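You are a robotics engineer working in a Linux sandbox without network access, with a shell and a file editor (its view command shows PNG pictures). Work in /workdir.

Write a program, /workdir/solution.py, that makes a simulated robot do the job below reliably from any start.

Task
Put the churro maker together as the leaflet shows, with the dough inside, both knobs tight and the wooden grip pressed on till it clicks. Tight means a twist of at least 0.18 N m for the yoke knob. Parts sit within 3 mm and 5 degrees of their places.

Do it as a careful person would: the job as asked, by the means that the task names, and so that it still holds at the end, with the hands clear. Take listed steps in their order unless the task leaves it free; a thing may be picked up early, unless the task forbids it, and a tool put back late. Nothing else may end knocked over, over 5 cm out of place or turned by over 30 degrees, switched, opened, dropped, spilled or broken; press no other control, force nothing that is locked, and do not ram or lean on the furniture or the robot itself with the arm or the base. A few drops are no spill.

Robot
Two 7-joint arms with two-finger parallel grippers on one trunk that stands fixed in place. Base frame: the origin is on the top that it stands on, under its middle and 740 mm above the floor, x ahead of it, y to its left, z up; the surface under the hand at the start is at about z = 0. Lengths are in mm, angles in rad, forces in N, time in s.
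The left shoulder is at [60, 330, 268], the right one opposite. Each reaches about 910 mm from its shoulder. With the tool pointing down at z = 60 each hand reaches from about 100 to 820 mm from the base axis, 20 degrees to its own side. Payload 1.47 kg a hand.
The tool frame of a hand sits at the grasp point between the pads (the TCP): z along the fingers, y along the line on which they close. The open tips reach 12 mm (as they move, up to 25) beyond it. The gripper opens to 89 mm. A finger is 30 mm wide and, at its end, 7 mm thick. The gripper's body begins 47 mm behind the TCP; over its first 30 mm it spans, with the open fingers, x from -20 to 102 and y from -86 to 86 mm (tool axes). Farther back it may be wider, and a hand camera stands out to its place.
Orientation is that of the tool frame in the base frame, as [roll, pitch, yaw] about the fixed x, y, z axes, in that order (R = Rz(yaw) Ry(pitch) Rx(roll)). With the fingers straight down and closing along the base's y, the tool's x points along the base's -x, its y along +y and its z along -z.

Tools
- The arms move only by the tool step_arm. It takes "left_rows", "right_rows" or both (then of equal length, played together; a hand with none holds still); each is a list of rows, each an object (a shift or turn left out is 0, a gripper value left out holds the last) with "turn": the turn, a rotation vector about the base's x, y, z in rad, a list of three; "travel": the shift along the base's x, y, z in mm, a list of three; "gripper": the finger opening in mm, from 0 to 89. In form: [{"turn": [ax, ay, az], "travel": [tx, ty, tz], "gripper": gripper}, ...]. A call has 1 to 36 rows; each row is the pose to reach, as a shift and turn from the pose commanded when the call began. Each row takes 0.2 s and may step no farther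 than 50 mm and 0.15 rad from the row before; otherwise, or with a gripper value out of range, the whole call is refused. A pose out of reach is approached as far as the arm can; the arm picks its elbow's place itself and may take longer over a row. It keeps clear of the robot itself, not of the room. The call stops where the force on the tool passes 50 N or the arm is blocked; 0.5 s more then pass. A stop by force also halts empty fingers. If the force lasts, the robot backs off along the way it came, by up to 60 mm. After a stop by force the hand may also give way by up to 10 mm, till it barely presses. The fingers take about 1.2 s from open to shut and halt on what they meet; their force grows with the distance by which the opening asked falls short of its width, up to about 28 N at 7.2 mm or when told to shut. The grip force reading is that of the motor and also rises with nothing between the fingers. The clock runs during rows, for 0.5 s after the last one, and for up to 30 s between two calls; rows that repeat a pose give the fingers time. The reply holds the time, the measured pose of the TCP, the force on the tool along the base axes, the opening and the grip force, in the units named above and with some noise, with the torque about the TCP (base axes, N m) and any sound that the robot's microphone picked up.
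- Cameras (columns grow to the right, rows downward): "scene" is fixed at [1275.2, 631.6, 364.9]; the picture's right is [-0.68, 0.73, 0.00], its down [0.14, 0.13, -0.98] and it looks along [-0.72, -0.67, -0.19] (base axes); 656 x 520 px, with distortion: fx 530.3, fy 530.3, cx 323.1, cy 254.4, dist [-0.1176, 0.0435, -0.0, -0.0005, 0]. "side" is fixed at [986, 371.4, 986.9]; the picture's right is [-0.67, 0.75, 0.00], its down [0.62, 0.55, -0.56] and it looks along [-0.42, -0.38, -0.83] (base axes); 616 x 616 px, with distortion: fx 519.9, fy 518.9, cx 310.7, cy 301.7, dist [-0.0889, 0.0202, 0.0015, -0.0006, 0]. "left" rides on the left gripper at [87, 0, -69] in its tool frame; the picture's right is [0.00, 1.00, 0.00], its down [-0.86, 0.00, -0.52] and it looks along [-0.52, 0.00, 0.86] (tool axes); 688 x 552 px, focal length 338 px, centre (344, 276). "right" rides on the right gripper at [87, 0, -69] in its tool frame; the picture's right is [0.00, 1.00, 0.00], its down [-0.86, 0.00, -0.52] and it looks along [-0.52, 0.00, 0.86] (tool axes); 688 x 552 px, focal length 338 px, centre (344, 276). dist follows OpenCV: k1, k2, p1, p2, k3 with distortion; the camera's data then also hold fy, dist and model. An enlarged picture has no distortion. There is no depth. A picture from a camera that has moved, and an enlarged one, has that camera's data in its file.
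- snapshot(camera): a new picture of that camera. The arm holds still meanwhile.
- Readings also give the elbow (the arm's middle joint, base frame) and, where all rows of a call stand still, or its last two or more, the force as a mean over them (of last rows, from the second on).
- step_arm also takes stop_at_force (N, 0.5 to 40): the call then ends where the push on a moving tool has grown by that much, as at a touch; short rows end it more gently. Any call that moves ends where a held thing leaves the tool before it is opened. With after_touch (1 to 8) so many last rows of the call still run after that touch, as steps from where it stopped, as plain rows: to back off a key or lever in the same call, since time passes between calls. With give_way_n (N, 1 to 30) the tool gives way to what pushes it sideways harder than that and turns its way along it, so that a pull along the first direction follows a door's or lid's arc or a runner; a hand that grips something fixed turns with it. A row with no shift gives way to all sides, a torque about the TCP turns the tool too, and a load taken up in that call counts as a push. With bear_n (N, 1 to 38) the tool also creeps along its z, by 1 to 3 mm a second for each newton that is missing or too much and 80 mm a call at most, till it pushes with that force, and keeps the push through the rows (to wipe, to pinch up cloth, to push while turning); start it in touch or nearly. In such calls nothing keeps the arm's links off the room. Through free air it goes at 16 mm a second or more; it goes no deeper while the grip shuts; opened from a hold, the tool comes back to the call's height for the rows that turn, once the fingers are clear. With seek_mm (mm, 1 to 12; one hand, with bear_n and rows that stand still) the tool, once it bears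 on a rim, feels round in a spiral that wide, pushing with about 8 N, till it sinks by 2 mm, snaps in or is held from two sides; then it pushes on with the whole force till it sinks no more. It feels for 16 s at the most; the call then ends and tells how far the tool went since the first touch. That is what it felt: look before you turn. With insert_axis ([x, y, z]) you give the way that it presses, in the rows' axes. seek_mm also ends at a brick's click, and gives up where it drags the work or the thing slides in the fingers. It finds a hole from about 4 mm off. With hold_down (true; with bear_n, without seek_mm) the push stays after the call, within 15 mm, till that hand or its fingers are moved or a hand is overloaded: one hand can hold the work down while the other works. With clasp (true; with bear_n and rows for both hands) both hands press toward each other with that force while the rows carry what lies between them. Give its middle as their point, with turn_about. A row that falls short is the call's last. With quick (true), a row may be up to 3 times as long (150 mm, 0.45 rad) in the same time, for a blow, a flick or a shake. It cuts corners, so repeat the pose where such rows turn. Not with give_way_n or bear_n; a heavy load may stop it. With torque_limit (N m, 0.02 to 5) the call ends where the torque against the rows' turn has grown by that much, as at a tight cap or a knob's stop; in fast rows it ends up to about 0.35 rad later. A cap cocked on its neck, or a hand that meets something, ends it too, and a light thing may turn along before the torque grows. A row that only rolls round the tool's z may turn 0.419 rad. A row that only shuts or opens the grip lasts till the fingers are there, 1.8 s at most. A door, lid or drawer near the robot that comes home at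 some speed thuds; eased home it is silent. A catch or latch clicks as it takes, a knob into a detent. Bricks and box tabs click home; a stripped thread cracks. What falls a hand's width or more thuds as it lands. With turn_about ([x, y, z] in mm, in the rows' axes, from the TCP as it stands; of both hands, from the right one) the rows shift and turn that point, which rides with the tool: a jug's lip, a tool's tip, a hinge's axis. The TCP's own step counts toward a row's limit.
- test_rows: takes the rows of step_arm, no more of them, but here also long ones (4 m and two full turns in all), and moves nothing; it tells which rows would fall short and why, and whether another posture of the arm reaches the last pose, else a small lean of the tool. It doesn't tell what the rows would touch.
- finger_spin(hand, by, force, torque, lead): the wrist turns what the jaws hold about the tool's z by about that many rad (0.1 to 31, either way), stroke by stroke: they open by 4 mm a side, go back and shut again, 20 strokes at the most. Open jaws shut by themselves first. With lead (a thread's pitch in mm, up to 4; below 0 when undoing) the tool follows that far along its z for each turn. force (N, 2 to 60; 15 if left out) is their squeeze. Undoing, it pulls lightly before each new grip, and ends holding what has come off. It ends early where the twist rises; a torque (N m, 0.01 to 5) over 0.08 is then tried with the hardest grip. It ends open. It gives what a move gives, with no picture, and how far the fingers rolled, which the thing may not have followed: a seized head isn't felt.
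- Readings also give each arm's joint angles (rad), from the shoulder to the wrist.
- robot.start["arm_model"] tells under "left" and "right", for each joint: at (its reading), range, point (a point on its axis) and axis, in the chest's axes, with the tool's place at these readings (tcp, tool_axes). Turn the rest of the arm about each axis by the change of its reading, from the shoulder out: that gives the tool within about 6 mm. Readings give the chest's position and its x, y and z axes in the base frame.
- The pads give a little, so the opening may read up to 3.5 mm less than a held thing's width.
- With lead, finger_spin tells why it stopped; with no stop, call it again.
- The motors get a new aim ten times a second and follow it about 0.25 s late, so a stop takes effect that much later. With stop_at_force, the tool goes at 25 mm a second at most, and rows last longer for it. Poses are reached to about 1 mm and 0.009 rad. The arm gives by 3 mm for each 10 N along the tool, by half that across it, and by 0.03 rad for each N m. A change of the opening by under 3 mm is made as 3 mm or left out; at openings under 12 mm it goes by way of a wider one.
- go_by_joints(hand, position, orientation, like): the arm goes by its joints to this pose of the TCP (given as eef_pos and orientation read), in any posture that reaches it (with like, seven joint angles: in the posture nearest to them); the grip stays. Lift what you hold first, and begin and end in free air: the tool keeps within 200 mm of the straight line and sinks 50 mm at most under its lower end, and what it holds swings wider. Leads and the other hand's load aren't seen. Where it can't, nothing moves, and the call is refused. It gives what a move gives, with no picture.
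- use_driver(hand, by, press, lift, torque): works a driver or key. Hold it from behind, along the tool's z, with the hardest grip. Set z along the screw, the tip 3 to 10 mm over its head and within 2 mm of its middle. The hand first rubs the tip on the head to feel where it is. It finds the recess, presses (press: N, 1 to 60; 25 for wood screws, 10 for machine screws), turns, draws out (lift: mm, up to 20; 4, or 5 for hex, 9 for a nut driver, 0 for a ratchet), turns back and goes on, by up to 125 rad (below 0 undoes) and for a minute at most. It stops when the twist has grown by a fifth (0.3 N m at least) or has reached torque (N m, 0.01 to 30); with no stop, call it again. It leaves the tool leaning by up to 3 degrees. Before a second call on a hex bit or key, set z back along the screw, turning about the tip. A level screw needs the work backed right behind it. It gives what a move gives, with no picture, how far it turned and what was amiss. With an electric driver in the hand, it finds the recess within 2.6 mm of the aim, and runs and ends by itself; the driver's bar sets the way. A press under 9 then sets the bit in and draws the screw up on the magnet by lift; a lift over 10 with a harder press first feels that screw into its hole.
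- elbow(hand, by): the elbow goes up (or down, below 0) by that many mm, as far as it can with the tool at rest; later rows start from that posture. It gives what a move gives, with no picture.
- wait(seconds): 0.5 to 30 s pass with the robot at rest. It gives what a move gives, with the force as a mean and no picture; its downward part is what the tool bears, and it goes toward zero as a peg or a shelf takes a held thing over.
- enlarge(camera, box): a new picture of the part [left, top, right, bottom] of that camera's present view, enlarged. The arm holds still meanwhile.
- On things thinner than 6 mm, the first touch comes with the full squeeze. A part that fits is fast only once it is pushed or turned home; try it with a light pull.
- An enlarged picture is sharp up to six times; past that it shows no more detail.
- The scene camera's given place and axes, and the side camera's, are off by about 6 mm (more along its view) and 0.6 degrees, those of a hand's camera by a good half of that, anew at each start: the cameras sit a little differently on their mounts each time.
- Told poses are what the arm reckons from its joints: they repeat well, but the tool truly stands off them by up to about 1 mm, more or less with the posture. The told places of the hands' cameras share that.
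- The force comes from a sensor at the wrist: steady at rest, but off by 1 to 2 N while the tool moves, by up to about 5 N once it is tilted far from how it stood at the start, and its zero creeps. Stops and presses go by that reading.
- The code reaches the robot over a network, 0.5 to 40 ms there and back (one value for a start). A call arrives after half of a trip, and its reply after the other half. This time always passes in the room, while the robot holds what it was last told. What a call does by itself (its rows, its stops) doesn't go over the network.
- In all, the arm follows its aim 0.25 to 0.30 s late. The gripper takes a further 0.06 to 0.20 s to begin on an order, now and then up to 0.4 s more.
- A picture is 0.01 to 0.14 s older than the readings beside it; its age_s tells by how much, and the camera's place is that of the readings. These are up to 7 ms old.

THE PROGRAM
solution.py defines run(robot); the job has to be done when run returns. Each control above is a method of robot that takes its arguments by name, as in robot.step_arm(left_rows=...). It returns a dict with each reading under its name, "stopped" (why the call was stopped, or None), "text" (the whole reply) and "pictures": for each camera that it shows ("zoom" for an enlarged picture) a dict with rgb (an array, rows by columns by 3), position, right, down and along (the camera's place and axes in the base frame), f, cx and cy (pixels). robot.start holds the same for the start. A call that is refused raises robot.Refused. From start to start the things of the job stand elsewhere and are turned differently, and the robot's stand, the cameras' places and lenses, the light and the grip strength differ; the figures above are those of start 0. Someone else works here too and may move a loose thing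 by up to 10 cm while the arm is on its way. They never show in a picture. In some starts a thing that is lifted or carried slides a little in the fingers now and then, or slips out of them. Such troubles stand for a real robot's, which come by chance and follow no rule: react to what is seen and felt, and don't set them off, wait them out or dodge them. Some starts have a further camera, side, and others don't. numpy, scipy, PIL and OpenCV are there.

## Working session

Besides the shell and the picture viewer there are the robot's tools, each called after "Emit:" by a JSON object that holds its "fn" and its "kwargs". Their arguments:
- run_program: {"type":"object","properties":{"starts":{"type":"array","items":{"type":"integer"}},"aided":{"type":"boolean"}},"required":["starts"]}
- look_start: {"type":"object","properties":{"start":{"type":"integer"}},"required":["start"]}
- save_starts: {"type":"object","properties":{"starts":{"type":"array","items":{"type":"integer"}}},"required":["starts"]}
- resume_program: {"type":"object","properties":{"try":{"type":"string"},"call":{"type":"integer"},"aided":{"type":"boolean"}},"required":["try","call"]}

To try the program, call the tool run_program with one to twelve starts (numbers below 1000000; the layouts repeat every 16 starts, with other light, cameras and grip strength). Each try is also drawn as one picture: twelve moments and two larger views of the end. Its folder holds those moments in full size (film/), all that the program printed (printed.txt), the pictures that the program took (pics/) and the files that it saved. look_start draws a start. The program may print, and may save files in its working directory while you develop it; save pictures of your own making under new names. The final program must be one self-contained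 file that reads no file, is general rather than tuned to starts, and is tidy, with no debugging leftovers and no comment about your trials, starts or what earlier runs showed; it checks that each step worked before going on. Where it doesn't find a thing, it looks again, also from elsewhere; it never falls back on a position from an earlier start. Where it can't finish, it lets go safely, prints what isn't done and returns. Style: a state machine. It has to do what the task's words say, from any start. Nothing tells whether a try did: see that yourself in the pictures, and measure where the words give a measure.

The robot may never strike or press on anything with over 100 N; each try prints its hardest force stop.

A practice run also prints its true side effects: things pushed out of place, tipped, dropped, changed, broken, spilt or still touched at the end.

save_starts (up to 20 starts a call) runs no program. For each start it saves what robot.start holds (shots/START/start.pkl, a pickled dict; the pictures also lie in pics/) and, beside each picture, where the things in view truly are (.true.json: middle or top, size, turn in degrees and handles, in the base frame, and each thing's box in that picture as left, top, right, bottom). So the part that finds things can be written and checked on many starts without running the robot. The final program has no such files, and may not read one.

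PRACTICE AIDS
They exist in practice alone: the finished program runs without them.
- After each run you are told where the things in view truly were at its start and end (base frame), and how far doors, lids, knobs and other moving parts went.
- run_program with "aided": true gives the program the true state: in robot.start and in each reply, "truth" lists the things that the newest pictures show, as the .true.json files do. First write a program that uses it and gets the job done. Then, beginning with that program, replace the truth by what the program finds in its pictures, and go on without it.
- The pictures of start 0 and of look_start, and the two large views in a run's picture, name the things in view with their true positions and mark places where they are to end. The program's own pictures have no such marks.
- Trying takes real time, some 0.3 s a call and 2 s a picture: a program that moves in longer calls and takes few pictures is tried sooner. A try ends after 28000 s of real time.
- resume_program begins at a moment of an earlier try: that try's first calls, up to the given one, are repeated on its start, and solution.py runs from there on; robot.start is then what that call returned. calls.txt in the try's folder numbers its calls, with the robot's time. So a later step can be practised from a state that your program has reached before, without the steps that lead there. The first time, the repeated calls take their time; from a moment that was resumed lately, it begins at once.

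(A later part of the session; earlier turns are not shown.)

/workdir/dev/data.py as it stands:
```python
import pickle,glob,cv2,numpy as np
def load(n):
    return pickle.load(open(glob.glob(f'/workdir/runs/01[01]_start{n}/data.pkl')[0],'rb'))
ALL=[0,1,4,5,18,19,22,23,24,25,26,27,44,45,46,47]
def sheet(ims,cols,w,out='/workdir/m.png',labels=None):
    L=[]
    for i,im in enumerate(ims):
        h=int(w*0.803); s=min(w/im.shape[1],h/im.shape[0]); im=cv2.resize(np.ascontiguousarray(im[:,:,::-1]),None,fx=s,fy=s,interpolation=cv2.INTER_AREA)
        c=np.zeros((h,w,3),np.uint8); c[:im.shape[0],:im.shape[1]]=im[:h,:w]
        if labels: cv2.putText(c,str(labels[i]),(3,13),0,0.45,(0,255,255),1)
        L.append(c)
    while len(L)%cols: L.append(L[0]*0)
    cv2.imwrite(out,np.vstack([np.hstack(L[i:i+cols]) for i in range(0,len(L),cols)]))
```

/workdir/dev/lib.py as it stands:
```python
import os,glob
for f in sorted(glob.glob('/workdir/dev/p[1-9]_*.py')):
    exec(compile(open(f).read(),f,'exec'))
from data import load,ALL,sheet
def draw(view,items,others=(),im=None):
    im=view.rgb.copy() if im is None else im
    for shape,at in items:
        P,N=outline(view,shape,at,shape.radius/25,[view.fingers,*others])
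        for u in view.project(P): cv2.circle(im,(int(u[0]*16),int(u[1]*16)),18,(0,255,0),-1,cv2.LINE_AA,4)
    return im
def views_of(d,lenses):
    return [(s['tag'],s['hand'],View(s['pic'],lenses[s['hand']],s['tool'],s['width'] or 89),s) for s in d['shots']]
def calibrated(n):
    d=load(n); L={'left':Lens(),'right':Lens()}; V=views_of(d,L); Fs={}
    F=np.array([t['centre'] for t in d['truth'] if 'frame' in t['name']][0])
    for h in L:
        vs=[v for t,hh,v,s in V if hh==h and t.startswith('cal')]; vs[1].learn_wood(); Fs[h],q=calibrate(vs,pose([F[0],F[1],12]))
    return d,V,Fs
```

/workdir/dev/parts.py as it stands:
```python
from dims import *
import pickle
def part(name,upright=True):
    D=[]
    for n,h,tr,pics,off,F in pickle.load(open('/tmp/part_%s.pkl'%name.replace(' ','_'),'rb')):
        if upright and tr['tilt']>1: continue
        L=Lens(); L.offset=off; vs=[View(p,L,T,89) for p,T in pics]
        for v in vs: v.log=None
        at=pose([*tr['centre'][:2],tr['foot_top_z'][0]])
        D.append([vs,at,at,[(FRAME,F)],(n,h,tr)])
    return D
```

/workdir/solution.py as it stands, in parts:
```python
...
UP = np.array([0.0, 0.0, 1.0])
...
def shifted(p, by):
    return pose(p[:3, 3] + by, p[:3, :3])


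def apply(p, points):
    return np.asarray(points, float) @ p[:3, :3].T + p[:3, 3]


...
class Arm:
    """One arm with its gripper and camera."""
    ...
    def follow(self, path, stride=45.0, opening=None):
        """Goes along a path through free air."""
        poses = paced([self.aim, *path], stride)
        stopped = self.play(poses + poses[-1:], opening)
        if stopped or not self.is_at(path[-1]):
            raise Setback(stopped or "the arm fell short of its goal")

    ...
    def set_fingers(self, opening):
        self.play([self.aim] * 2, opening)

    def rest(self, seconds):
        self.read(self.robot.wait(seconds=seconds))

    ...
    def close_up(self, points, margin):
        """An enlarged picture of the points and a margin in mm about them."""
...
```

```bash
cd /workdir; cut -c1-250 runs/015_start28/printed.txt | head -125
```

```text
[   0.0 #0 cpu 0] SURVEY  left
    search frame [(0.68, [460.0, -59.0, 96.0], 0), (0.42, [475.0, -59.0, 97.0], 0), (0.35, [485.0, -59.0, 97.0], 0)]
    search None [(0.66, [630.0, -86.0, 23.0], 0), (0.25, [321.0, 41.0, 25.0], 0), (0.21, [629.0, -100.0, 25.0], 0)]
    search yoke [(0.76, [259.0, 51.0, 29.0], 0), (0.66, [247.0, 53.0, 18.0], 0), (0.43, [203.0, 51.0, 30.0], 0)]
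    search plunger [(0.49, [397.0, -195.0, 45.0], 0), (0.43, [387.0, -195.0, 45.0], 0), (0.39, [396.0, -203.0, 49.0], 19)]
    search nozzle [(0.62, [680.0, -134.0, 34.0], 0), (0.47, [681.0, -136.0, 34.0], 19), (0.46, [686.0, -132.0, 33.0], 47)]
    search grip [(0.74, [257.0, -42.0, 28.0], 0), (0.56, [258.0, -44.0, 32.0], 20), (0.55, [254.0, -42.0, 31.0], 63)]
    search knob [(0.62, [74.0, -96.0, 25.0], 26), (0.61, [70.0, -95.0, 26.0], 90), (0.6, [75.0, -96.0, 25.0], 26)]
    search knob [(0.49, [330.0, 2.0, 24.0], 54), (0.49, [331.0, 5.0, 22.0], 0), (0.49, [330.0, 6.0, 25.0], 55)]
    search barrel [(0.61, [640.0, 8.0, 54.0], 0), (0.33, [135.0, 400.0, 42.0], 0), (0.3, [967.0, -424.0, 42.0], 0)]
    search dough [(0.51, [595.0, 99.0, 42.0], 0), (0.37, [961.0, -415.0, 29.0], 0), (0.27, [999.0, -415.0, 29.0], 0)]
    frame [460. -55.  12.] tilt 0.0 yaw -0 [('nozzle', [680.0, -134.0, 34.0]), ('barrel', [640.0, 8.0, 54.0]), ('dough', [595.0, 99.0, 42.0]), ('plunger', [397.0, -195.0, 45.0]), ('yoke', [259.0, 51.0, 29.0]), ('knob', [74.0, -96.0, 25.0]), ('knob', 
[  38.3 #16 cpu 62] NEXT_PART  right
[  38.3 #16 cpu 62] LOCATE nozzle right
    search nozzle [(0.85, [681.0, -134.0, 34.0], 0), (0.6, [680.0, -134.0, 34.0], 9), (0.59, [680.0, -135.0, 35.0], 9)]
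    at [ 681.2 -134.1   12.2] tilt 0.0 yaw 3  | true err [ 0.2 -0.1  0. ] tilt 0
[  75.5 #24 cpu 66] GRASP nozzle right
    fit_001 nozzle 0.92 [ 681.3 -134.    12.2] tilt 0.0 yaw 2 | in tool [-0.   0.7 80.2] tilt 0.0 yaw -9 | true err [ 0.3 -0.   0. ] tilt 0
    #29 step_arm p [681.3, -134.3, 60.3] F [-0.2, 0.1, 0.5] T [-0.01, -0.03, -0.01] w 74.0 sq 0.0 []
    cost 2 hold [-0. -0. 48.] tilt 0.0 yaw -9 w 57.6 sq 27.8 F [-0.1  0.3 -1.5]
[  87.4 #31 cpu 66] CARRY nozzle right
[  92.3 #33 cpu 67] INSERT nozzle right
    fit_002 nozzle 0.87 [460.  -55.2  84.2] tilt 0.1 yaw 41 | in tool [-0.1 -0.  48.2] tilt 0.2 yaw -10 | true err [-0.1 -0.3  0. ] tilt 0
    fit_003 frame 0.77 [460.5 -55.2  12. ] tilt 0.0 yaw 0 | in tool [  0.5   0.3 120.4] tilt 0.1 yaw 31
    #37 step_arm p [461.0, -54.3, 94.4] F [-1.4, -0.4, 1.9] T [-0.07, -0.04, 0.02] w 57.6 sq 27.8 []
[  97.9 #37 cpu 67] RELEASE nozzle right
[ 101.2 #39 cpu 67] VERIFY nozzle right
[ 101.2 #40 cpu 67] NEXT_PART nozzle right
[ 101.2 #40 cpu 67] LOCATE barrel right
    search barrel [(0.84, [640.0, 7.0, 54.0], 0), (0.51, [631.0, 3.0, 56.0], 16), (0.5, [645.0, -1.0, 55.0], 17)]
    at [640.3   7.5  11.6] tilt 0.0 yaw -2  | true err [ 0.3 -0.5 -1.3] tilt 0
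[ 108.1 #48 cpu 71] GRASP barrel right
    fit_004 barrel 0.80 [640.2   7.7  11.6] tilt 0.0 yaw -3 | in tool [  0.3  -0.  121.7] tilt 0.1 yaw 44 | true err [ 0.2 -0.3 -1.3] tilt 0
    #53 step_arm p [640.4, 7.8, 84.7] F [0.1, -0.4, 0.5] T [0.06, 0.01, 0.0] w 66.1 sq 0.1 []
    cost 3 hold [-0.2  0.1 73. ] tilt 0.1 yaw 43 w 49.1 sq 28.0 F [-0.2 -0.1 -2.2]
[ 121.0 #55 cpu 72] CARRY barrel right
[ 125.4 #57 cpu 72] INSERT barrel right
    fit_005 barrel 0.77 [459.3 -55.5 109.8] tilt 0.8 yaw -9 | in tool [-0.2  0.1 71.2] tilt 0.5 yaw 43 | true err [ 0.7 -0.1  0.9] tilt 0
    fit_006 nozzle 0.83 [460.9 -54.2  45.5] tilt 0.0 yaw -0 | in tool [  2.2   0.1 135.5] tilt 0.3 yaw 34 | true err [-0.1 -0.2 -0.6] tilt 0
    #61 step_arm p [460.9, -54.0, 144.7] F [-1.3, -0.4, 2.2] T [-0.11, -0.02, -0.04] w 49.1 sq 27.6 []
[ 131.0 #61 cpu 72] RELEASE barrel right
[ 134.9 #63 cpu 72] VERIFY barrel right
[ 134.9 #64 cpu 72] NEXT_PART barrel right
[ 134.9 #64 cpu 72] LOCATE dough right
    search dough [(0.68, [595.0, 99.0, 41.0], 0), (0.37, [590.0, 101.0, 44.0], 19), (0.36, [589.0, 101.0, 45.0], 21)]
    at [595.3  98.7  12.1] tilt 0.0 yaw -3  | true err [ 0.3 -0.3  0.1] tilt 0
[ 141.4 #72 cpu 75] GRASP dough right
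    fit_007 dough 0.08 [594.7  97.9  12.1] tilt 0.0 yaw -1 | in tool [-1.4  0.4 96.8] tilt 0.4 yaw 54 | true err [45.7 25.9  0.1] tilt 0
GRASP: the dough is no longer where it was
[ 147.1 #75 cpu 76] RECOVER dough right
[ 151.5 #78 cpu 76] LOCATE dough right
    search dough [(0.17, [577.0, 113.0, 31.0], 89), (0.16, [570.0, 113.0, 31.0], 90), (0.14, [615.0, 121.0, 31.0], 90)]
    search dough [(0.6, [550.0, 71.0, 42.0], 0), (0.29, [677.0, 114.0, 32.0], 90), (0.29, [678.0, 114.0, 32.0], 90)]
    search dough [(0.69, [549.0, 72.0, 41.0], 0), (0.37, [547.0, 77.0, 43.0], 18), (0.37, [554.0, 74.0, 44.0], 19)]
    at [549.2  71.7  11.8] tilt 0.0 yaw -2  | true err [ 0.2 -0.3 -0.2] tilt 0
[ 171.3 #94 cpu 88] GRASP dough right
    fit_008 dough 0.66 [549.2  71.1  11.8] tilt 0.0 yaw -8 | in tool [ 0.3  0.3 96.5] tilt 0.1 yaw 63 | true err [ 0.2 -0.9 -0.2] tilt 0
    #99 step_arm p [549.3, 71.3, 73.3] F [0.1, 0.1, 0.1] T [-0.01, 0.02, 0.0] w 54.7 sq 0.0 []
    cost 6 hold [-0.4  0.1 62.8] tilt 0.1 yaw 63 w 36.0 sq 1.6 F [-0.2 -0.1 -0.9]
[ 184.6 #102 cpu 89] CARRY dough right
[ 188.2 #104 cpu 89] INSERT dough right
    fit_009 dough 0.75 [455.  -60.8 171.6] tilt 2.9 yaw -20 | in tool [-7.   0.1 67. ] tilt 2.7 yaw 63 | true err [-4.  -4.6 -4.4] tilt 0
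    fit_010 barrel 0.89 [460.5 -53.7  72.3] tilt 0.0 yaw -0 | in tool [  2.4  -1.4 166.3] tilt 0.3 yaw 43 | true err [ 0.5  0.3 -0.6] tilt 0
    #108 step_arm p [463.8, -51.6, 191.5] F [-1.2, -1.0, -0.2] T [0.05, -0.01, 0.0] w 36.0 sq 2.2 ['stopped in row 24 (right hand): the force on the tool changed by as much as was asked; the commanded pose now ']
    fit_011 dough 0.45 [459.9 -53.9 178.3] tilt 3.3 yaw -18 | in tool [-7.4  0.1 64.4] tilt 5.8 yaw 61 | true err [ -2.9  -1.8 -17.7] tilt 18
    fit_012 barrel 0.88 [461.6 -53.9  72.3] tilt 0.0 yaw -0 | in tool [-10.7   2.3 170.4] tilt 2.5 yaw 43 | true err [ 0.6  0.1 -0.5] tilt 0
    #113 step_arm p [461.7, -53.6, 183.9] F [-1.0, -1.2, 1.3] T [0.0, -0.03, -0.01] w 35.6 sq 2.1 []
[ 205.5 #113 cpu 89] RELEASE dough right
[ 208.8 #115 cpu 89] VERIFY dough right
[ 208.8 #116 cpu 89] NEXT_PART dough right
[ 208.8 #116 cpu 89] LOCATE plunger right
    search plunger [(0.87, [397.0, -188.0, 57.0], 0), (0.42, [390.0, -186.0, 58.0], 12), (0.39, [387.0, -184.0, 59.0], 16)]
    at [ 396.7 -187.9   11.6] tilt 0.0 yaw -2  | true err [-0.3  0.1 -0.4] tilt 0
[ 215.2 #124 cpu 95] GRASP plunger right
    fit_013 plunger 0.88 [ 396.9 -187.9   11.6] tilt 0.0 yaw 3 | in tool [  0.7  -0.1 130.4] tilt 0.3 yaw 34 | true err [-0.1  0.1 -0.4] tilt 0
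    #129 step_arm p [396.8, -188.0, 91.1] F [0.0, 0.1, 0.2] T [-0.02, 0.01, -0.01] w 35.6 sq 0.1 []
    cost 3 hold [ 0.1 -0.1 79.3] tilt 0.1 yaw 34 w 10.1 sq 28.0 F [-0.3 -0.3 -0.5]
[ 229.3 #131 cpu 95] CARRY plunger right
[ 232.7 #133 cpu 95] INSERT plunger right
    fit_014 plunger 0.76 [459.7 -55.4 177.2] tilt 0.9 yaw 11 | in tool [-0.1  0.1 78.5] tilt 0.8 yaw 33 | true err [0.1 0.2 0.2] tilt 1
    fit_015 barrel 0.85 [460.4 -55.1  72.3] tilt 0.0 yaw 0 | in tool [  0.8   0.4 183.4] tilt 0.1 yaw 44 | true err [ 0.4 -0.1 -0.5] tilt 0
    #137 step_arm p [459.7, -56.3, 208.5] F [-0.6, -0.6, 3.3] T [-0.19, 0.06, -0.01] w 10.1 sq 27.9 []
[ 239.2 #137 cpu 95] RELEASE plunger right
[ 242.6 #139 cpu 95] VERIFY plunger right
[ 242.6 #140 cpu 95] NEXT_PART plunger right
[ 242.6 #140 cpu 95] LOCATE yoke right
    search yoke [(0.86, [260.0, 50.0, 29.0], 0), (0.43, [257.0, 47.0, 21.0], 0), (0.33, [260.0, 50.0, 30.0], 0)]
    at [259.9  49.7  23.3] tilt 0.0 yaw 0  | true err [-0.1 -0.3 -0.7] tilt 0
[ 248.4 #148 cpu 97] GRASP yoke right
    fit_016 yoke 0.78 [260.1  49.4  23.3] tilt 0.0 yaw -0 | in tool [ 0.1  0.  51.8] tilt 0.1 yaw 0 | true err [ 0.1 -0.6 -0.7] tilt 0
    #153 step_arm p [260.5, 49.6, 51.1] F [-0.2, -0.3, 0.5] T [0.05, -0.03, 0.0] w 45.5 sq 0.0 []
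    cost 8 hold [-0.3  0.  27.9] tilt 0.1 yaw 0 w 30.1 sq 27.9 F [-0.1 -0.2 -1. ]
[ 258.2 #155 cpu 97] CARRY yoke right
[ 262.2 #157 cpu 98] INSERT yoke right
    fit_017 yoke 0.90 [460.7 -55.  240.5] tilt 0.4 yaw 0 | in tool [ 0.5 -0.2 26.7] tilt 0.2 yaw -0 | true err [0.7 0.  0.5] tilt 0
    fit_018 frame 0.86 [460.2 -55.1  12. ] tilt 0.0 yaw 0 | in tool [ -0.9  -0.5 255.2] tilt 0.2 yaw -0
    #161 step_arm p [460.5, -55.2, 184.6] F [-0.3, -0.2, 3.4] T [0.0, -0.02, 0.01] w 30.1 sq 27.7 []
[ 272.4 #161 cpu 98] RELEASE yoke right
[ 275.8 #163 cpu 98] VERIFY yoke right
[ 275.8 #164 cpu 98] NEXT_PART yoke right
[ 275.8 #164 cpu 98] LOCATE knob right
    search knob [(0.66, [73.0, -97.0, 20.0], 0), (0.61, [72.0, -94.0, 22.0], 56), (0.61, [72.0, -95.0, 22.0], 25)]
    at [ 73.2 -96.8   9.9] tilt 0.0 yaw 2  | true err [-0.8  0.2 -2.6] tilt 0
[ 301.0 #180 cpu 101] GRASP knob left
    test: left hand would fall short: row 13, 14, 15, 16, 17 (row 13: the arm would meet the other arm; short by 126.0 mm and 0.0 rad; another posture of the arm reaches 
    fit_019 knob 0.00 [ 73.2 -96.8   9.9] tilt 0.0 yaw 2 | in tool [-0.3  0.4 60.5] tilt 0.1 yaw -92 | true err [-0.8  0.2 -2.6] tilt 0
GRASP: the knob is no longer where it was
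[ 308.1 #184 cpu 101] RECOVER knob left
[ 312.5 #187 cpu 101] LOCATE knob left
    search knob [(0.68, [73.0, -97.0, 20.0], 0), (0.63, [71.0, -95.0, 22.0], 57), (0.62, [72.0, -96.0, 22.0], 25)]
    at [ 73.  -96.8   9.7] tilt 0.0 yaw 7  | true err [-1.   0.2 -2.8] tilt 0
[ 319.0 #195 cpu 103] GRASP knob left
    test: left hand would fall short: row 13, 14, 15, 16, 17 (row 13: the arm would meet the other arm; short by 126.0 mm and 0.0 rad; another posture of the arm reaches 
    fit_020 knob 0.00 [ 73.  -96.8   9.7] tilt 0.0 yaw 7 | in tool [-0.1  0.1 60.5] tilt 0.1 yaw -98 | true err [-1.   0.2 -2.8] tilt 0
GRASP: the knob is no longer where it was
[ 325.8 #199 cpu 104] RECOVER knob left
[ 330.2 #202 cpu 104] LOCATE knob left
    search knob [(0.67, [74.0, -97.0, 21.0], 0), (0.63, [72.0, -96.0, 22.0], 25), (0.6, [74.0, -98.0, 24.0], 25)]
    at [ 73.5 -97.   10.4] tilt 0.0 yaw 16  | true err [-0.5  0.  -2.1] tilt 0
[ 336.8 #210 cpu 106] GRASP knob left
    test: left hand would fall short: row 12, 13, 14, 15, 16 (row 12: the arm would meet the other arm; short by 128.0 mm and 0.0 rad; another posture of the arm reaches 
    fit_021 knob 0.00 [ 73.5 -97.   10.4] tilt 0.0 yaw 16 | in tool [-0.3 -0.6 60.7] tilt 0.2 yaw -106 | true err [-0.5  0.  -2.1] tilt 0
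GRASP: the knob is no longer where it was
[ 343.9 #214 cpu 106] RECOVER knob left
[ 348.2 #217 cpu 106] LOCATE knob left
```

```bash
cd /workdir/dev; cat > fits.py <<'E'
import sys,glob,cv2
from data import sheet
d=glob.glob('/workdir/runs/'+sys.argv[1]+'*')[0]
F=sorted(glob.glob(d+'/fit_*.jpg'))
if len(sys.argv)>2:
    want=[]
    for a in sys.argv[2:]:
        want+=list(range(int(a.split('-')[0]),int(a.split('-')[-1])+1))
    F=[f for f in F if int(f.split('fit_')[1][:3]) in want]
cols=1 if len(F)==1 else 2 if len(F)<=4 else 3 if len(F)<=9 else 5
sheet([cv2.imread(f)[:,:,::-1] for f in F],cols,{1:688,2:688,3:560,5:380}[cols],labels=[f.split('fit_')[1][:-4] for f in F])
E
python fits.py 015 1-20
```

```text
(no output)
```

View /workdir/m.png

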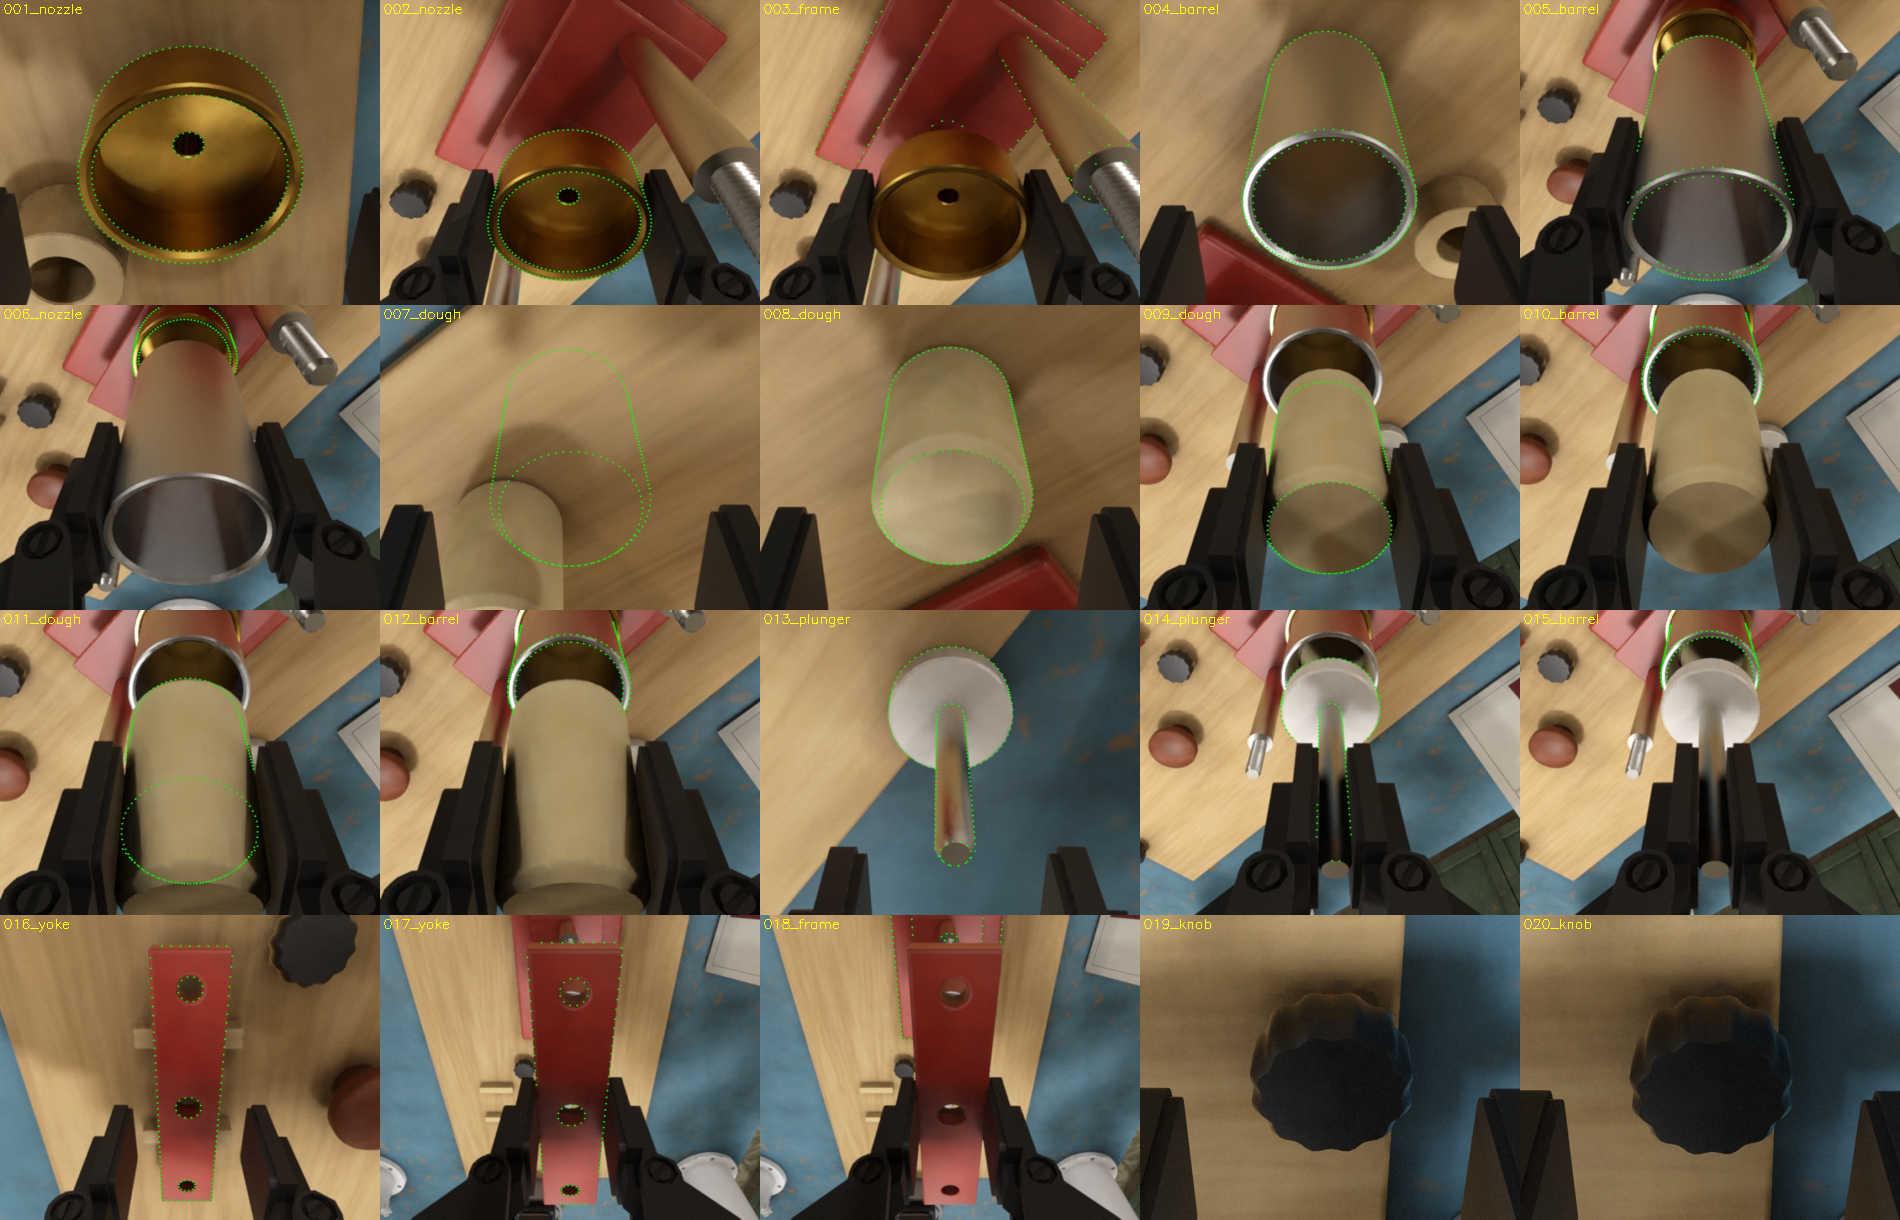

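```bash
cd /workdir/dev; python fits.py 015 5 9 14 17
```

```text
(no output)
```

View /workdir/m.png

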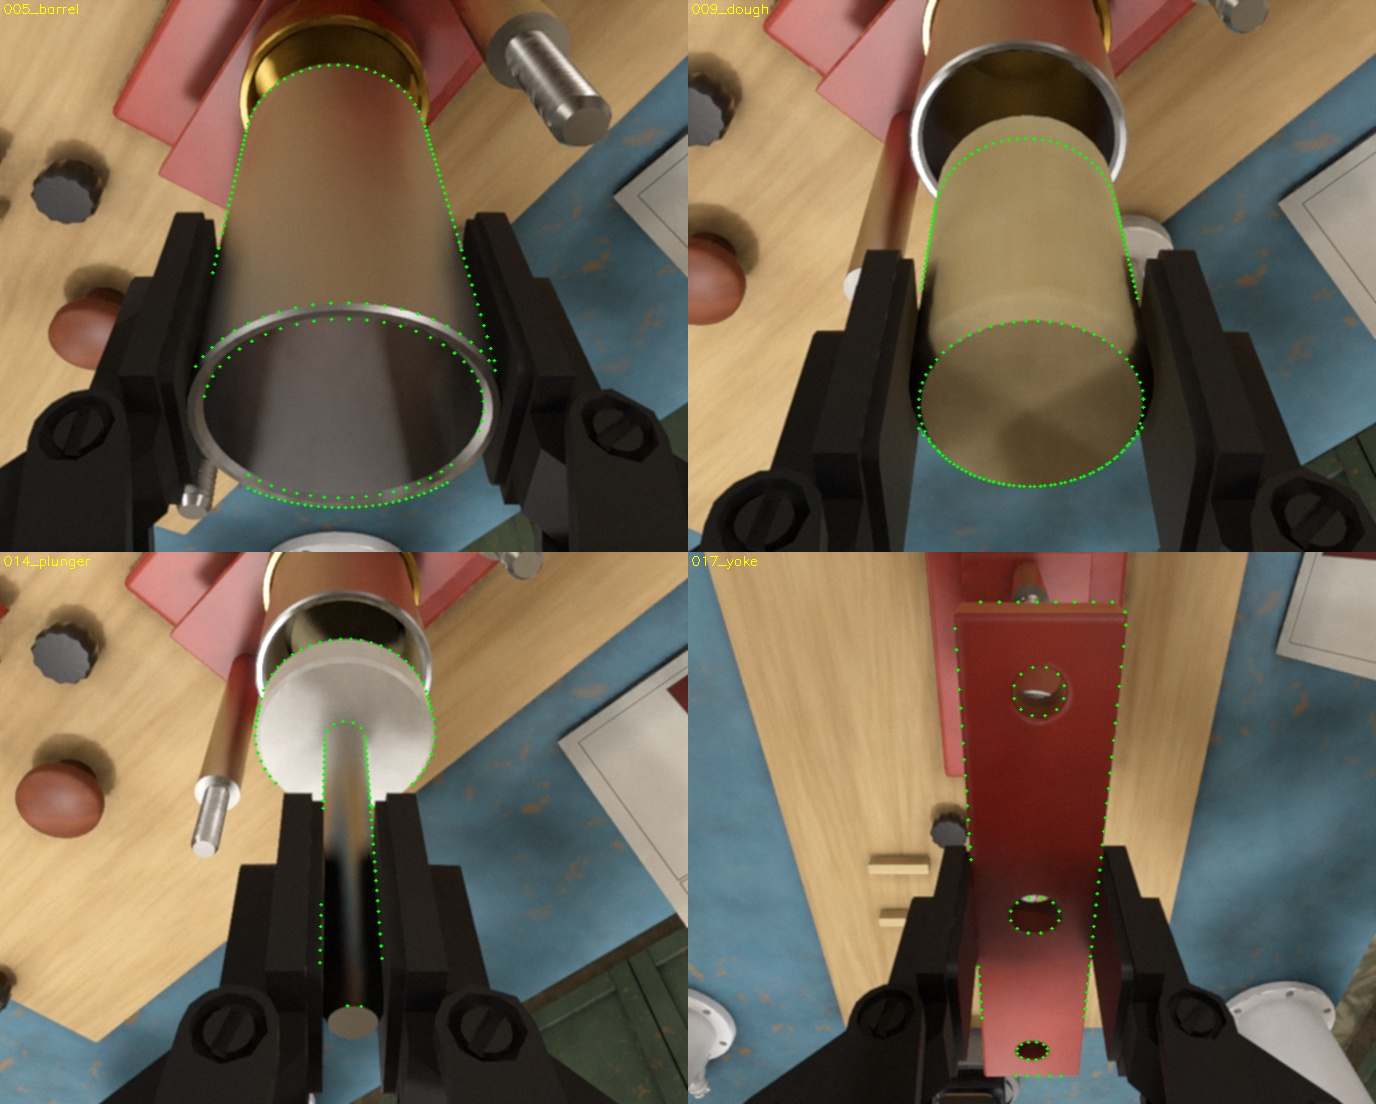

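```bash
cd /workdir; ls runs/015_start28/pics | head -20; cat runs/015_start28/pics/*034*.json; head -40 runs/015_start28/calls.txt | cut -c1-150; du -sh runs/015_start28; df -h /workdir | tail -1; cat dev/dims.py dev/t_dim2.py
```

```text
000_left.json
000_left.png
000_right.json
000_right.png
000_scene.json
000_scene.png
000_side.json
000_side.png
008_right.json
008_right.png
010_right.json
010_right.png
013_right.json
013_right.png
016_zoom.json
016_zoom.png
018_zoom.json
018_zoom.png
021_zoom.json
021_zoom.png
1 5.0 s step_arm
2 6.6 s step_arm
3 7.6 s wait
4 12.7 s step_arm
5 14.2 s step_arm
6 14.2 s snapshot
7 16.6 s step_arm
8 16.7 s snapshot
9 18.8 s step_arm
10 18.8 s snapshot
11 29.5 s step_arm
12 29.5 s enlarge
13 33.9 s step_arm
14 33.9 s enlarge
15 38.3 s step_arm
16 38.3 s enlarge
17 68.3 s test_rows
18 72.5 s step_arm
19 72.5 s snapshot
20 72.5 s enlarge
21 72.5 s test_rows
22 75.5 s step_arm
23 75.5 s snapshot
24 75.5 s enlarge
25 79.0 s test_rows
26 81.2 s step_arm
27 81.2 s enlarge
28 82.2 s step_arm
29 83.9 s step_arm
30 86.0 s step_arm
31 87.4 s step_arm
32 87.5 s test_rows
33 92.3 s step_arm
34 92.3 s enlarge
35 93.8 s step_arm
36 94.8 s step_arm
37 97.9 s step_arm
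38 99.3 s step_arm
39 101.2 s step_arm
40 101.2 s enlarge
56M	runs/015_start28
/dev/vda        252G  3.0G   79G   4% /
from lib import *
from scipy.spatial import cKDTree
np.set_printoptions(precision=2,suppress=True,linewidth=170)
def joint(make,p,free,D,freedom,calibrate,reaches,spacing,prior=3.0,verbose=True):
    """D: list of [views, at, at0]; Gauss-Newton on dims + per-set pose (+ camera)"""
    p=dict(p); p0=dict(p); K=len(free)
    fr=np.concatenate([freedom,[2,2,4,.006,.006,.006] if calibrate else []])
    for reach in reaches:
        S=make(p); SS=[make({**p,k:p[k]+0.004}) for k in free]
        H=np.eye(K)/prior**2; g=-H@np.array([p[k]-p0[k] for k in free]); keep=[]; Q=[];RS=[]
        for e in D:
            vs,at,at0=e[:3]; about=apply(at,S.middle); A=[];M=[];W=[];C=[]
            for v in vs:
                oth=[v.fingers]+(e[3] if len(e)>3 else [])
                P,N=outline(v,S,at,spacing,oth)
                if len(P)<8: continue
                sc=v.scale(P); U=v.project(P); win=max(1.6,reach*np.median(sc))
                o,c=find_edges(v,U,N,win)
                loc=apply(inverse(v.camera),P); push=np.column_stack([N,-np.sum(N*loc[:,:2],1)/loc[:,2]]); way=push@v.camera[:3,:3].T
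                cols=[]
                for S2 in SS:
                    P2,_=outline(v,S2,at,spacing); dd,i=cKDTree(P2).query(P)
                    cols.append(np.clip(np.sum((P2[i]-P)*way,1)/0.004,-1.5,1.5))
                A.append(np.hstack([np.array(cols).T.reshape(len(P),K),way,np.cross(P-about,way)]+([-push,-np.cross(loc,push)] if calibrate else [])))
                m=o/sc; w=win/sc; M.append(m); W.append(c*np.minimum(sc/3,1)/(1+(m/(0.35*w))**2)**2/(0.6*w)**2); C.append(c*(abs(m)<.6*w))
            if not A: keep.append(None); continue
            A,M,W=map(np.concatenate,(A,M,W)); Q.append(np.mean(np.concatenate(C))); RS.append(np.sqrt(np.average(M**2,weights=W)))
            off=vs[0].lens.offset
            moved=np.concatenate([about-apply(at0,S.middle),turn_between(at,at0)]+([off[:3,3],turn_between(off,np.eye(4))] if calibrate else []))
            HH=A.T@(W[:,None]*A); gg=A.T@(W*M); HH[K:,K:]+=np.diag(fr**-2.); gg[K:]-=moved/fr**2
            Bi=np.linalg.inv(HH[K:,K:]); H+=HH[:K,:K]-HH[:K,K:]@Bi@HH[K:,:K]; g+=gg[:K]-HH[:K,K:]@Bi@gg[K:]
            keep.append((Bi,HH[K:,:K],gg[K:],about))
        dp=np.linalg.solve(H,g) if K else np.zeros(0)
        for k,x in zip(free,dp): p[k]+=x
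        for e,kk in zip(D,keep):
            if kk is None: continue
            ch=kk[0]@(kk[2]-kk[1]@dp); e[1]=nudged(e[1],ch[:6],kk[3])
            if calibrate: l=e[0][0].lens; l.offset=l.offset@pose(ch[6:9],turn(ch[9:]))
        if verbose: print(reach,'q %.2f rms %.2f'%(np.mean(Q),np.mean(RS)),' '.join('%s=%.2f'%(k,p[k]) for k in free),flush=True)
    return p
from parts import *
M={
'star nozzle':(lambda p:Shape([lathe("brass",(p['R'],p['h0']),(p['R'],p['h1'])), lathe("brass", (6.5, 0), (10, 12), (10, 22))],[round_rim(p['ri'],p['hi']),round_rim(p['rf'],p['hf'],mouth=(p['ri'],p['hi'])),round_rim(p['ro'],p['hf'],mouth=(p['ri'],p['hi']))]),dict(R=29,h0=21.5,h1=43.5,ri=25.5,hi=43,rf=4.5,hf=26.5,ro=25.3)),
'dough barrel':(lambda p:Shape([lathe("steel",(p['R'],p['h0']),(p['R'],p['h1']))],[round_rim(p['R'],p['h1']),round_rim(p['ri'],p['hi']),round_rim(p['rb'],p['hb'],mouth=(p['ri'],p['hi']))]),dict(R=25,h0=.5,h1=84.5,ri=22.2,hi=84.5,rb=22.2,hb=0)),
'roll of dough':(lambda p:Shape([lathe("cream",(p['r'],0),(p['R'],p['h0']),(p['R'],p['h1']),(p['r'],p['H']))],[round_rim(p['r'],p['H'])]),dict(r=16.5,R=19.5,h0=3,h1=55,H=58)),
'plunger':(lambda p:Shape([lathe("white",(p['R'],p['h0']),(p['R'],p['h1'])), lathe("steel",(p['r'],12),(p['r'],p['h2']),(p['t'],p['H']))],[round_rim(p['t'],p['H'])]),dict(R=21.5,h0=1.5,h1=11.5,r=5,h2=88,t=3.5,H=90)),
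'yoke bar':(lambda p:Shape([box("red",(-p['x'],p['x']),(-p['y'],p['y']),(p['h0'],p['h1']))],[round_rim(r,p['h2'],x=x) for r,x in((p['r'],p['s']),(p['rc'],0),(p['r'],-p['s']))]),dict(x=70,y=15,h0=.3,h1=11.7,h2=12,r=5,rc=6.2,s=56.5)),
'yoke knob':(lambda p:Shape([lathe("black",(p['R'],p['h0']),(p['R'],p['h1'])), lathe("brass", (8.5, 0), (9, 0.5), (9, 7))]),dict(R=14.1,h0=8,h1=20)),
'plunger grip':(lambda p:Shape([lathe("brown",(13,14),(p['r0'],17),(p['R'],p['h0']),(p['R'],p['h1']),(p['r1'],29),(11,33)),lathe("brown", (13, 0), (13, 14))]),dict(r0=21,R=23,h0=20,h1=26,r1=21)),
}
for name,(make,p) in M.items():
    D=part(name); print(name)
    for e in D: e[1],q=fit(make(p),e[1],e[0],np.array([5,5,.3,1e-5,1e-5,.1]),(2.5,1.5,1,.8,.6),e[3])
    p=joint(make,p,list(p),D,np.array([2,2,.4,.002,.002,.1]),False,(1.2,1,.8,.7,.6,.6),make(p).radius/16,prior=1.5,verbose=False)
    joint(make,p,list(p),D,np.array([2,2,.4,.002,.002,.1]),False,(.6,),make(p).radius/16,prior=1.5)
    E=[e[1][:3,3]-e[2][:3,3] for e in D]; print(np.mean(E,0),np.std(E,0))cat: 'runs/015_start28/pics/*034*.json': No such file or directory
```

```bash
cd /workdir/dev; cat > x.py <<'E'
def run(robot):
    arm=Arm(robot,'right')
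    for w in (39,35.5,32.5,29.5,26,20,0):
        arm.set_fingers(w); arm.rest(0.5); print('ask',w,'w',arm.opening,'sq',arm.squeeze,[l for l in arm.reply['text'].split('\n') if not l.startswith(('left_','right_','chest','time'))])
        arm.set_fingers(55); arm.rest(1.0)
        v=arm.close_up(apply(arm.tool,[[0,0,30]]),40); cv2.imwrite('fit_%03d_d.jpg'%(100-w),v.rgb[:,:,::-1])
    arm.follow([shifted(arm.aim,100*UP)])
E
cat p[1-6]_*.py x.py > ../solution.py
```

```text
(no output)
```

Emit:
{"fn": "resume_program", "kwargs": {"try": "015_start28", "call": 99, "aided": true}}

```text
start 28: the program ran to its end; ended at 223 s after 36 calls; force stops 0; side effects: cm dough broken; picture: runs/016_start28/film.png
truly, at the start (base frame, mm): star nozzle middle [681.0, -134.0, 34.0], turned -103.0 degrees; dough barrel middle [640.0, 8.0, 55.0], turned 110.0 degrees; roll of dough middle [595.0, 99.0, 41.0], turned 74.0 degrees; plunger middle [397.0, -188.0, 57.0], turned -44.0 degrees; yoke bar middle [260.0, 50.0, 30.0], turned 180.0 degrees; yoke knob middle [74.0, -97.0, 23.0], turned -15.0 degrees; yoke knob middle [330.0, 4.0, 23.0], turned 87.0 degrees; plunger grip middle [258.0, -42.0, 29.0], turned 131.0 degrees; churro maker frame middle [460.0, -55.0, 98.0], turned -180.0 degrees; churro work board middle [460.0, -25.0, 19.0], turned -180.0 degrees; leaflet middle [669.0, -328.0, 133.0], turned 178.0 degrees
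truly, at the end (base frame, mm): star nozzle middle [460.0, -54.0, 68.0], turned -66.0 degrees; dough barrel middle [460.0, -54.0, 115.0], turned 104.0 degrees; roll of dough middle [550.0, 73.0, 41.0], turned 74.0 degrees; plunger middle [397.0, -188.0, 57.0], turned -44.0 degrees; yoke bar middle [260.0, 50.0, 30.0], turned -180.0 degrees; yoke knob middle [74.0, -97.0, 23.0], turned -15.0 degrees; yoke knob middle [330.0, 4.0, 23.0], turned 87.0 degrees; plunger grip middle [258.0, -42.0, 29.0], turned 131.0 degrees; churro maker frame middle [460.0, -55.0, 98.0], turned -180.0 degrees; churro work board middle [460.0, -25.0, 19.0], turned -180.0 degrees; leaflet middle [669.0, -328.0, 133.0], turned 178.0 degrees
ask 39 w 38.9 sq 0.2 []
ask 35.5 w 42.5 sq 0.9 []
ask 32.5 w 34.4 sq 4.1 []
ask 29.5 w 32.4 sq 7.8 []
ask 26 w 30.8 sq 11.8 []
ask 20 w 26.5 sq 16.8 []
ask 0 w 19.6 sq 28.5 []
```

```bash
cd /workdir; sed -n '98,125p' runs/016_start28/calls.txt; cd dev; python fits.py 016
```

```text
98 178.8 s step_arm
99 180.7 s step_arm
100 182.1 s step_arm
101 183.1 s wait
102 184.4 s step_arm
103 185.9 s wait
104 185.9 s enlarge
105 187.9 s step_arm
106 188.9 s wait
107 190.3 s step_arm
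108 191.8 s wait
109 191.8 s enlarge
110 193.4 s step_arm
111 194.4 s wait
112 195.7 s step_arm
113 197.2 s wait
114 197.2 s enlarge
115 198.7 s step_arm
116 199.7 s wait
117 201.0 s step_arm
118 202.5 s wait
119 202.5 s enlarge
120 204.7 s step_arm
121 205.7 s wait
122 207.1 s step_arm
123 208.6 s wait
124 208.6 s enlarge
125 210.8 s step_arm
```

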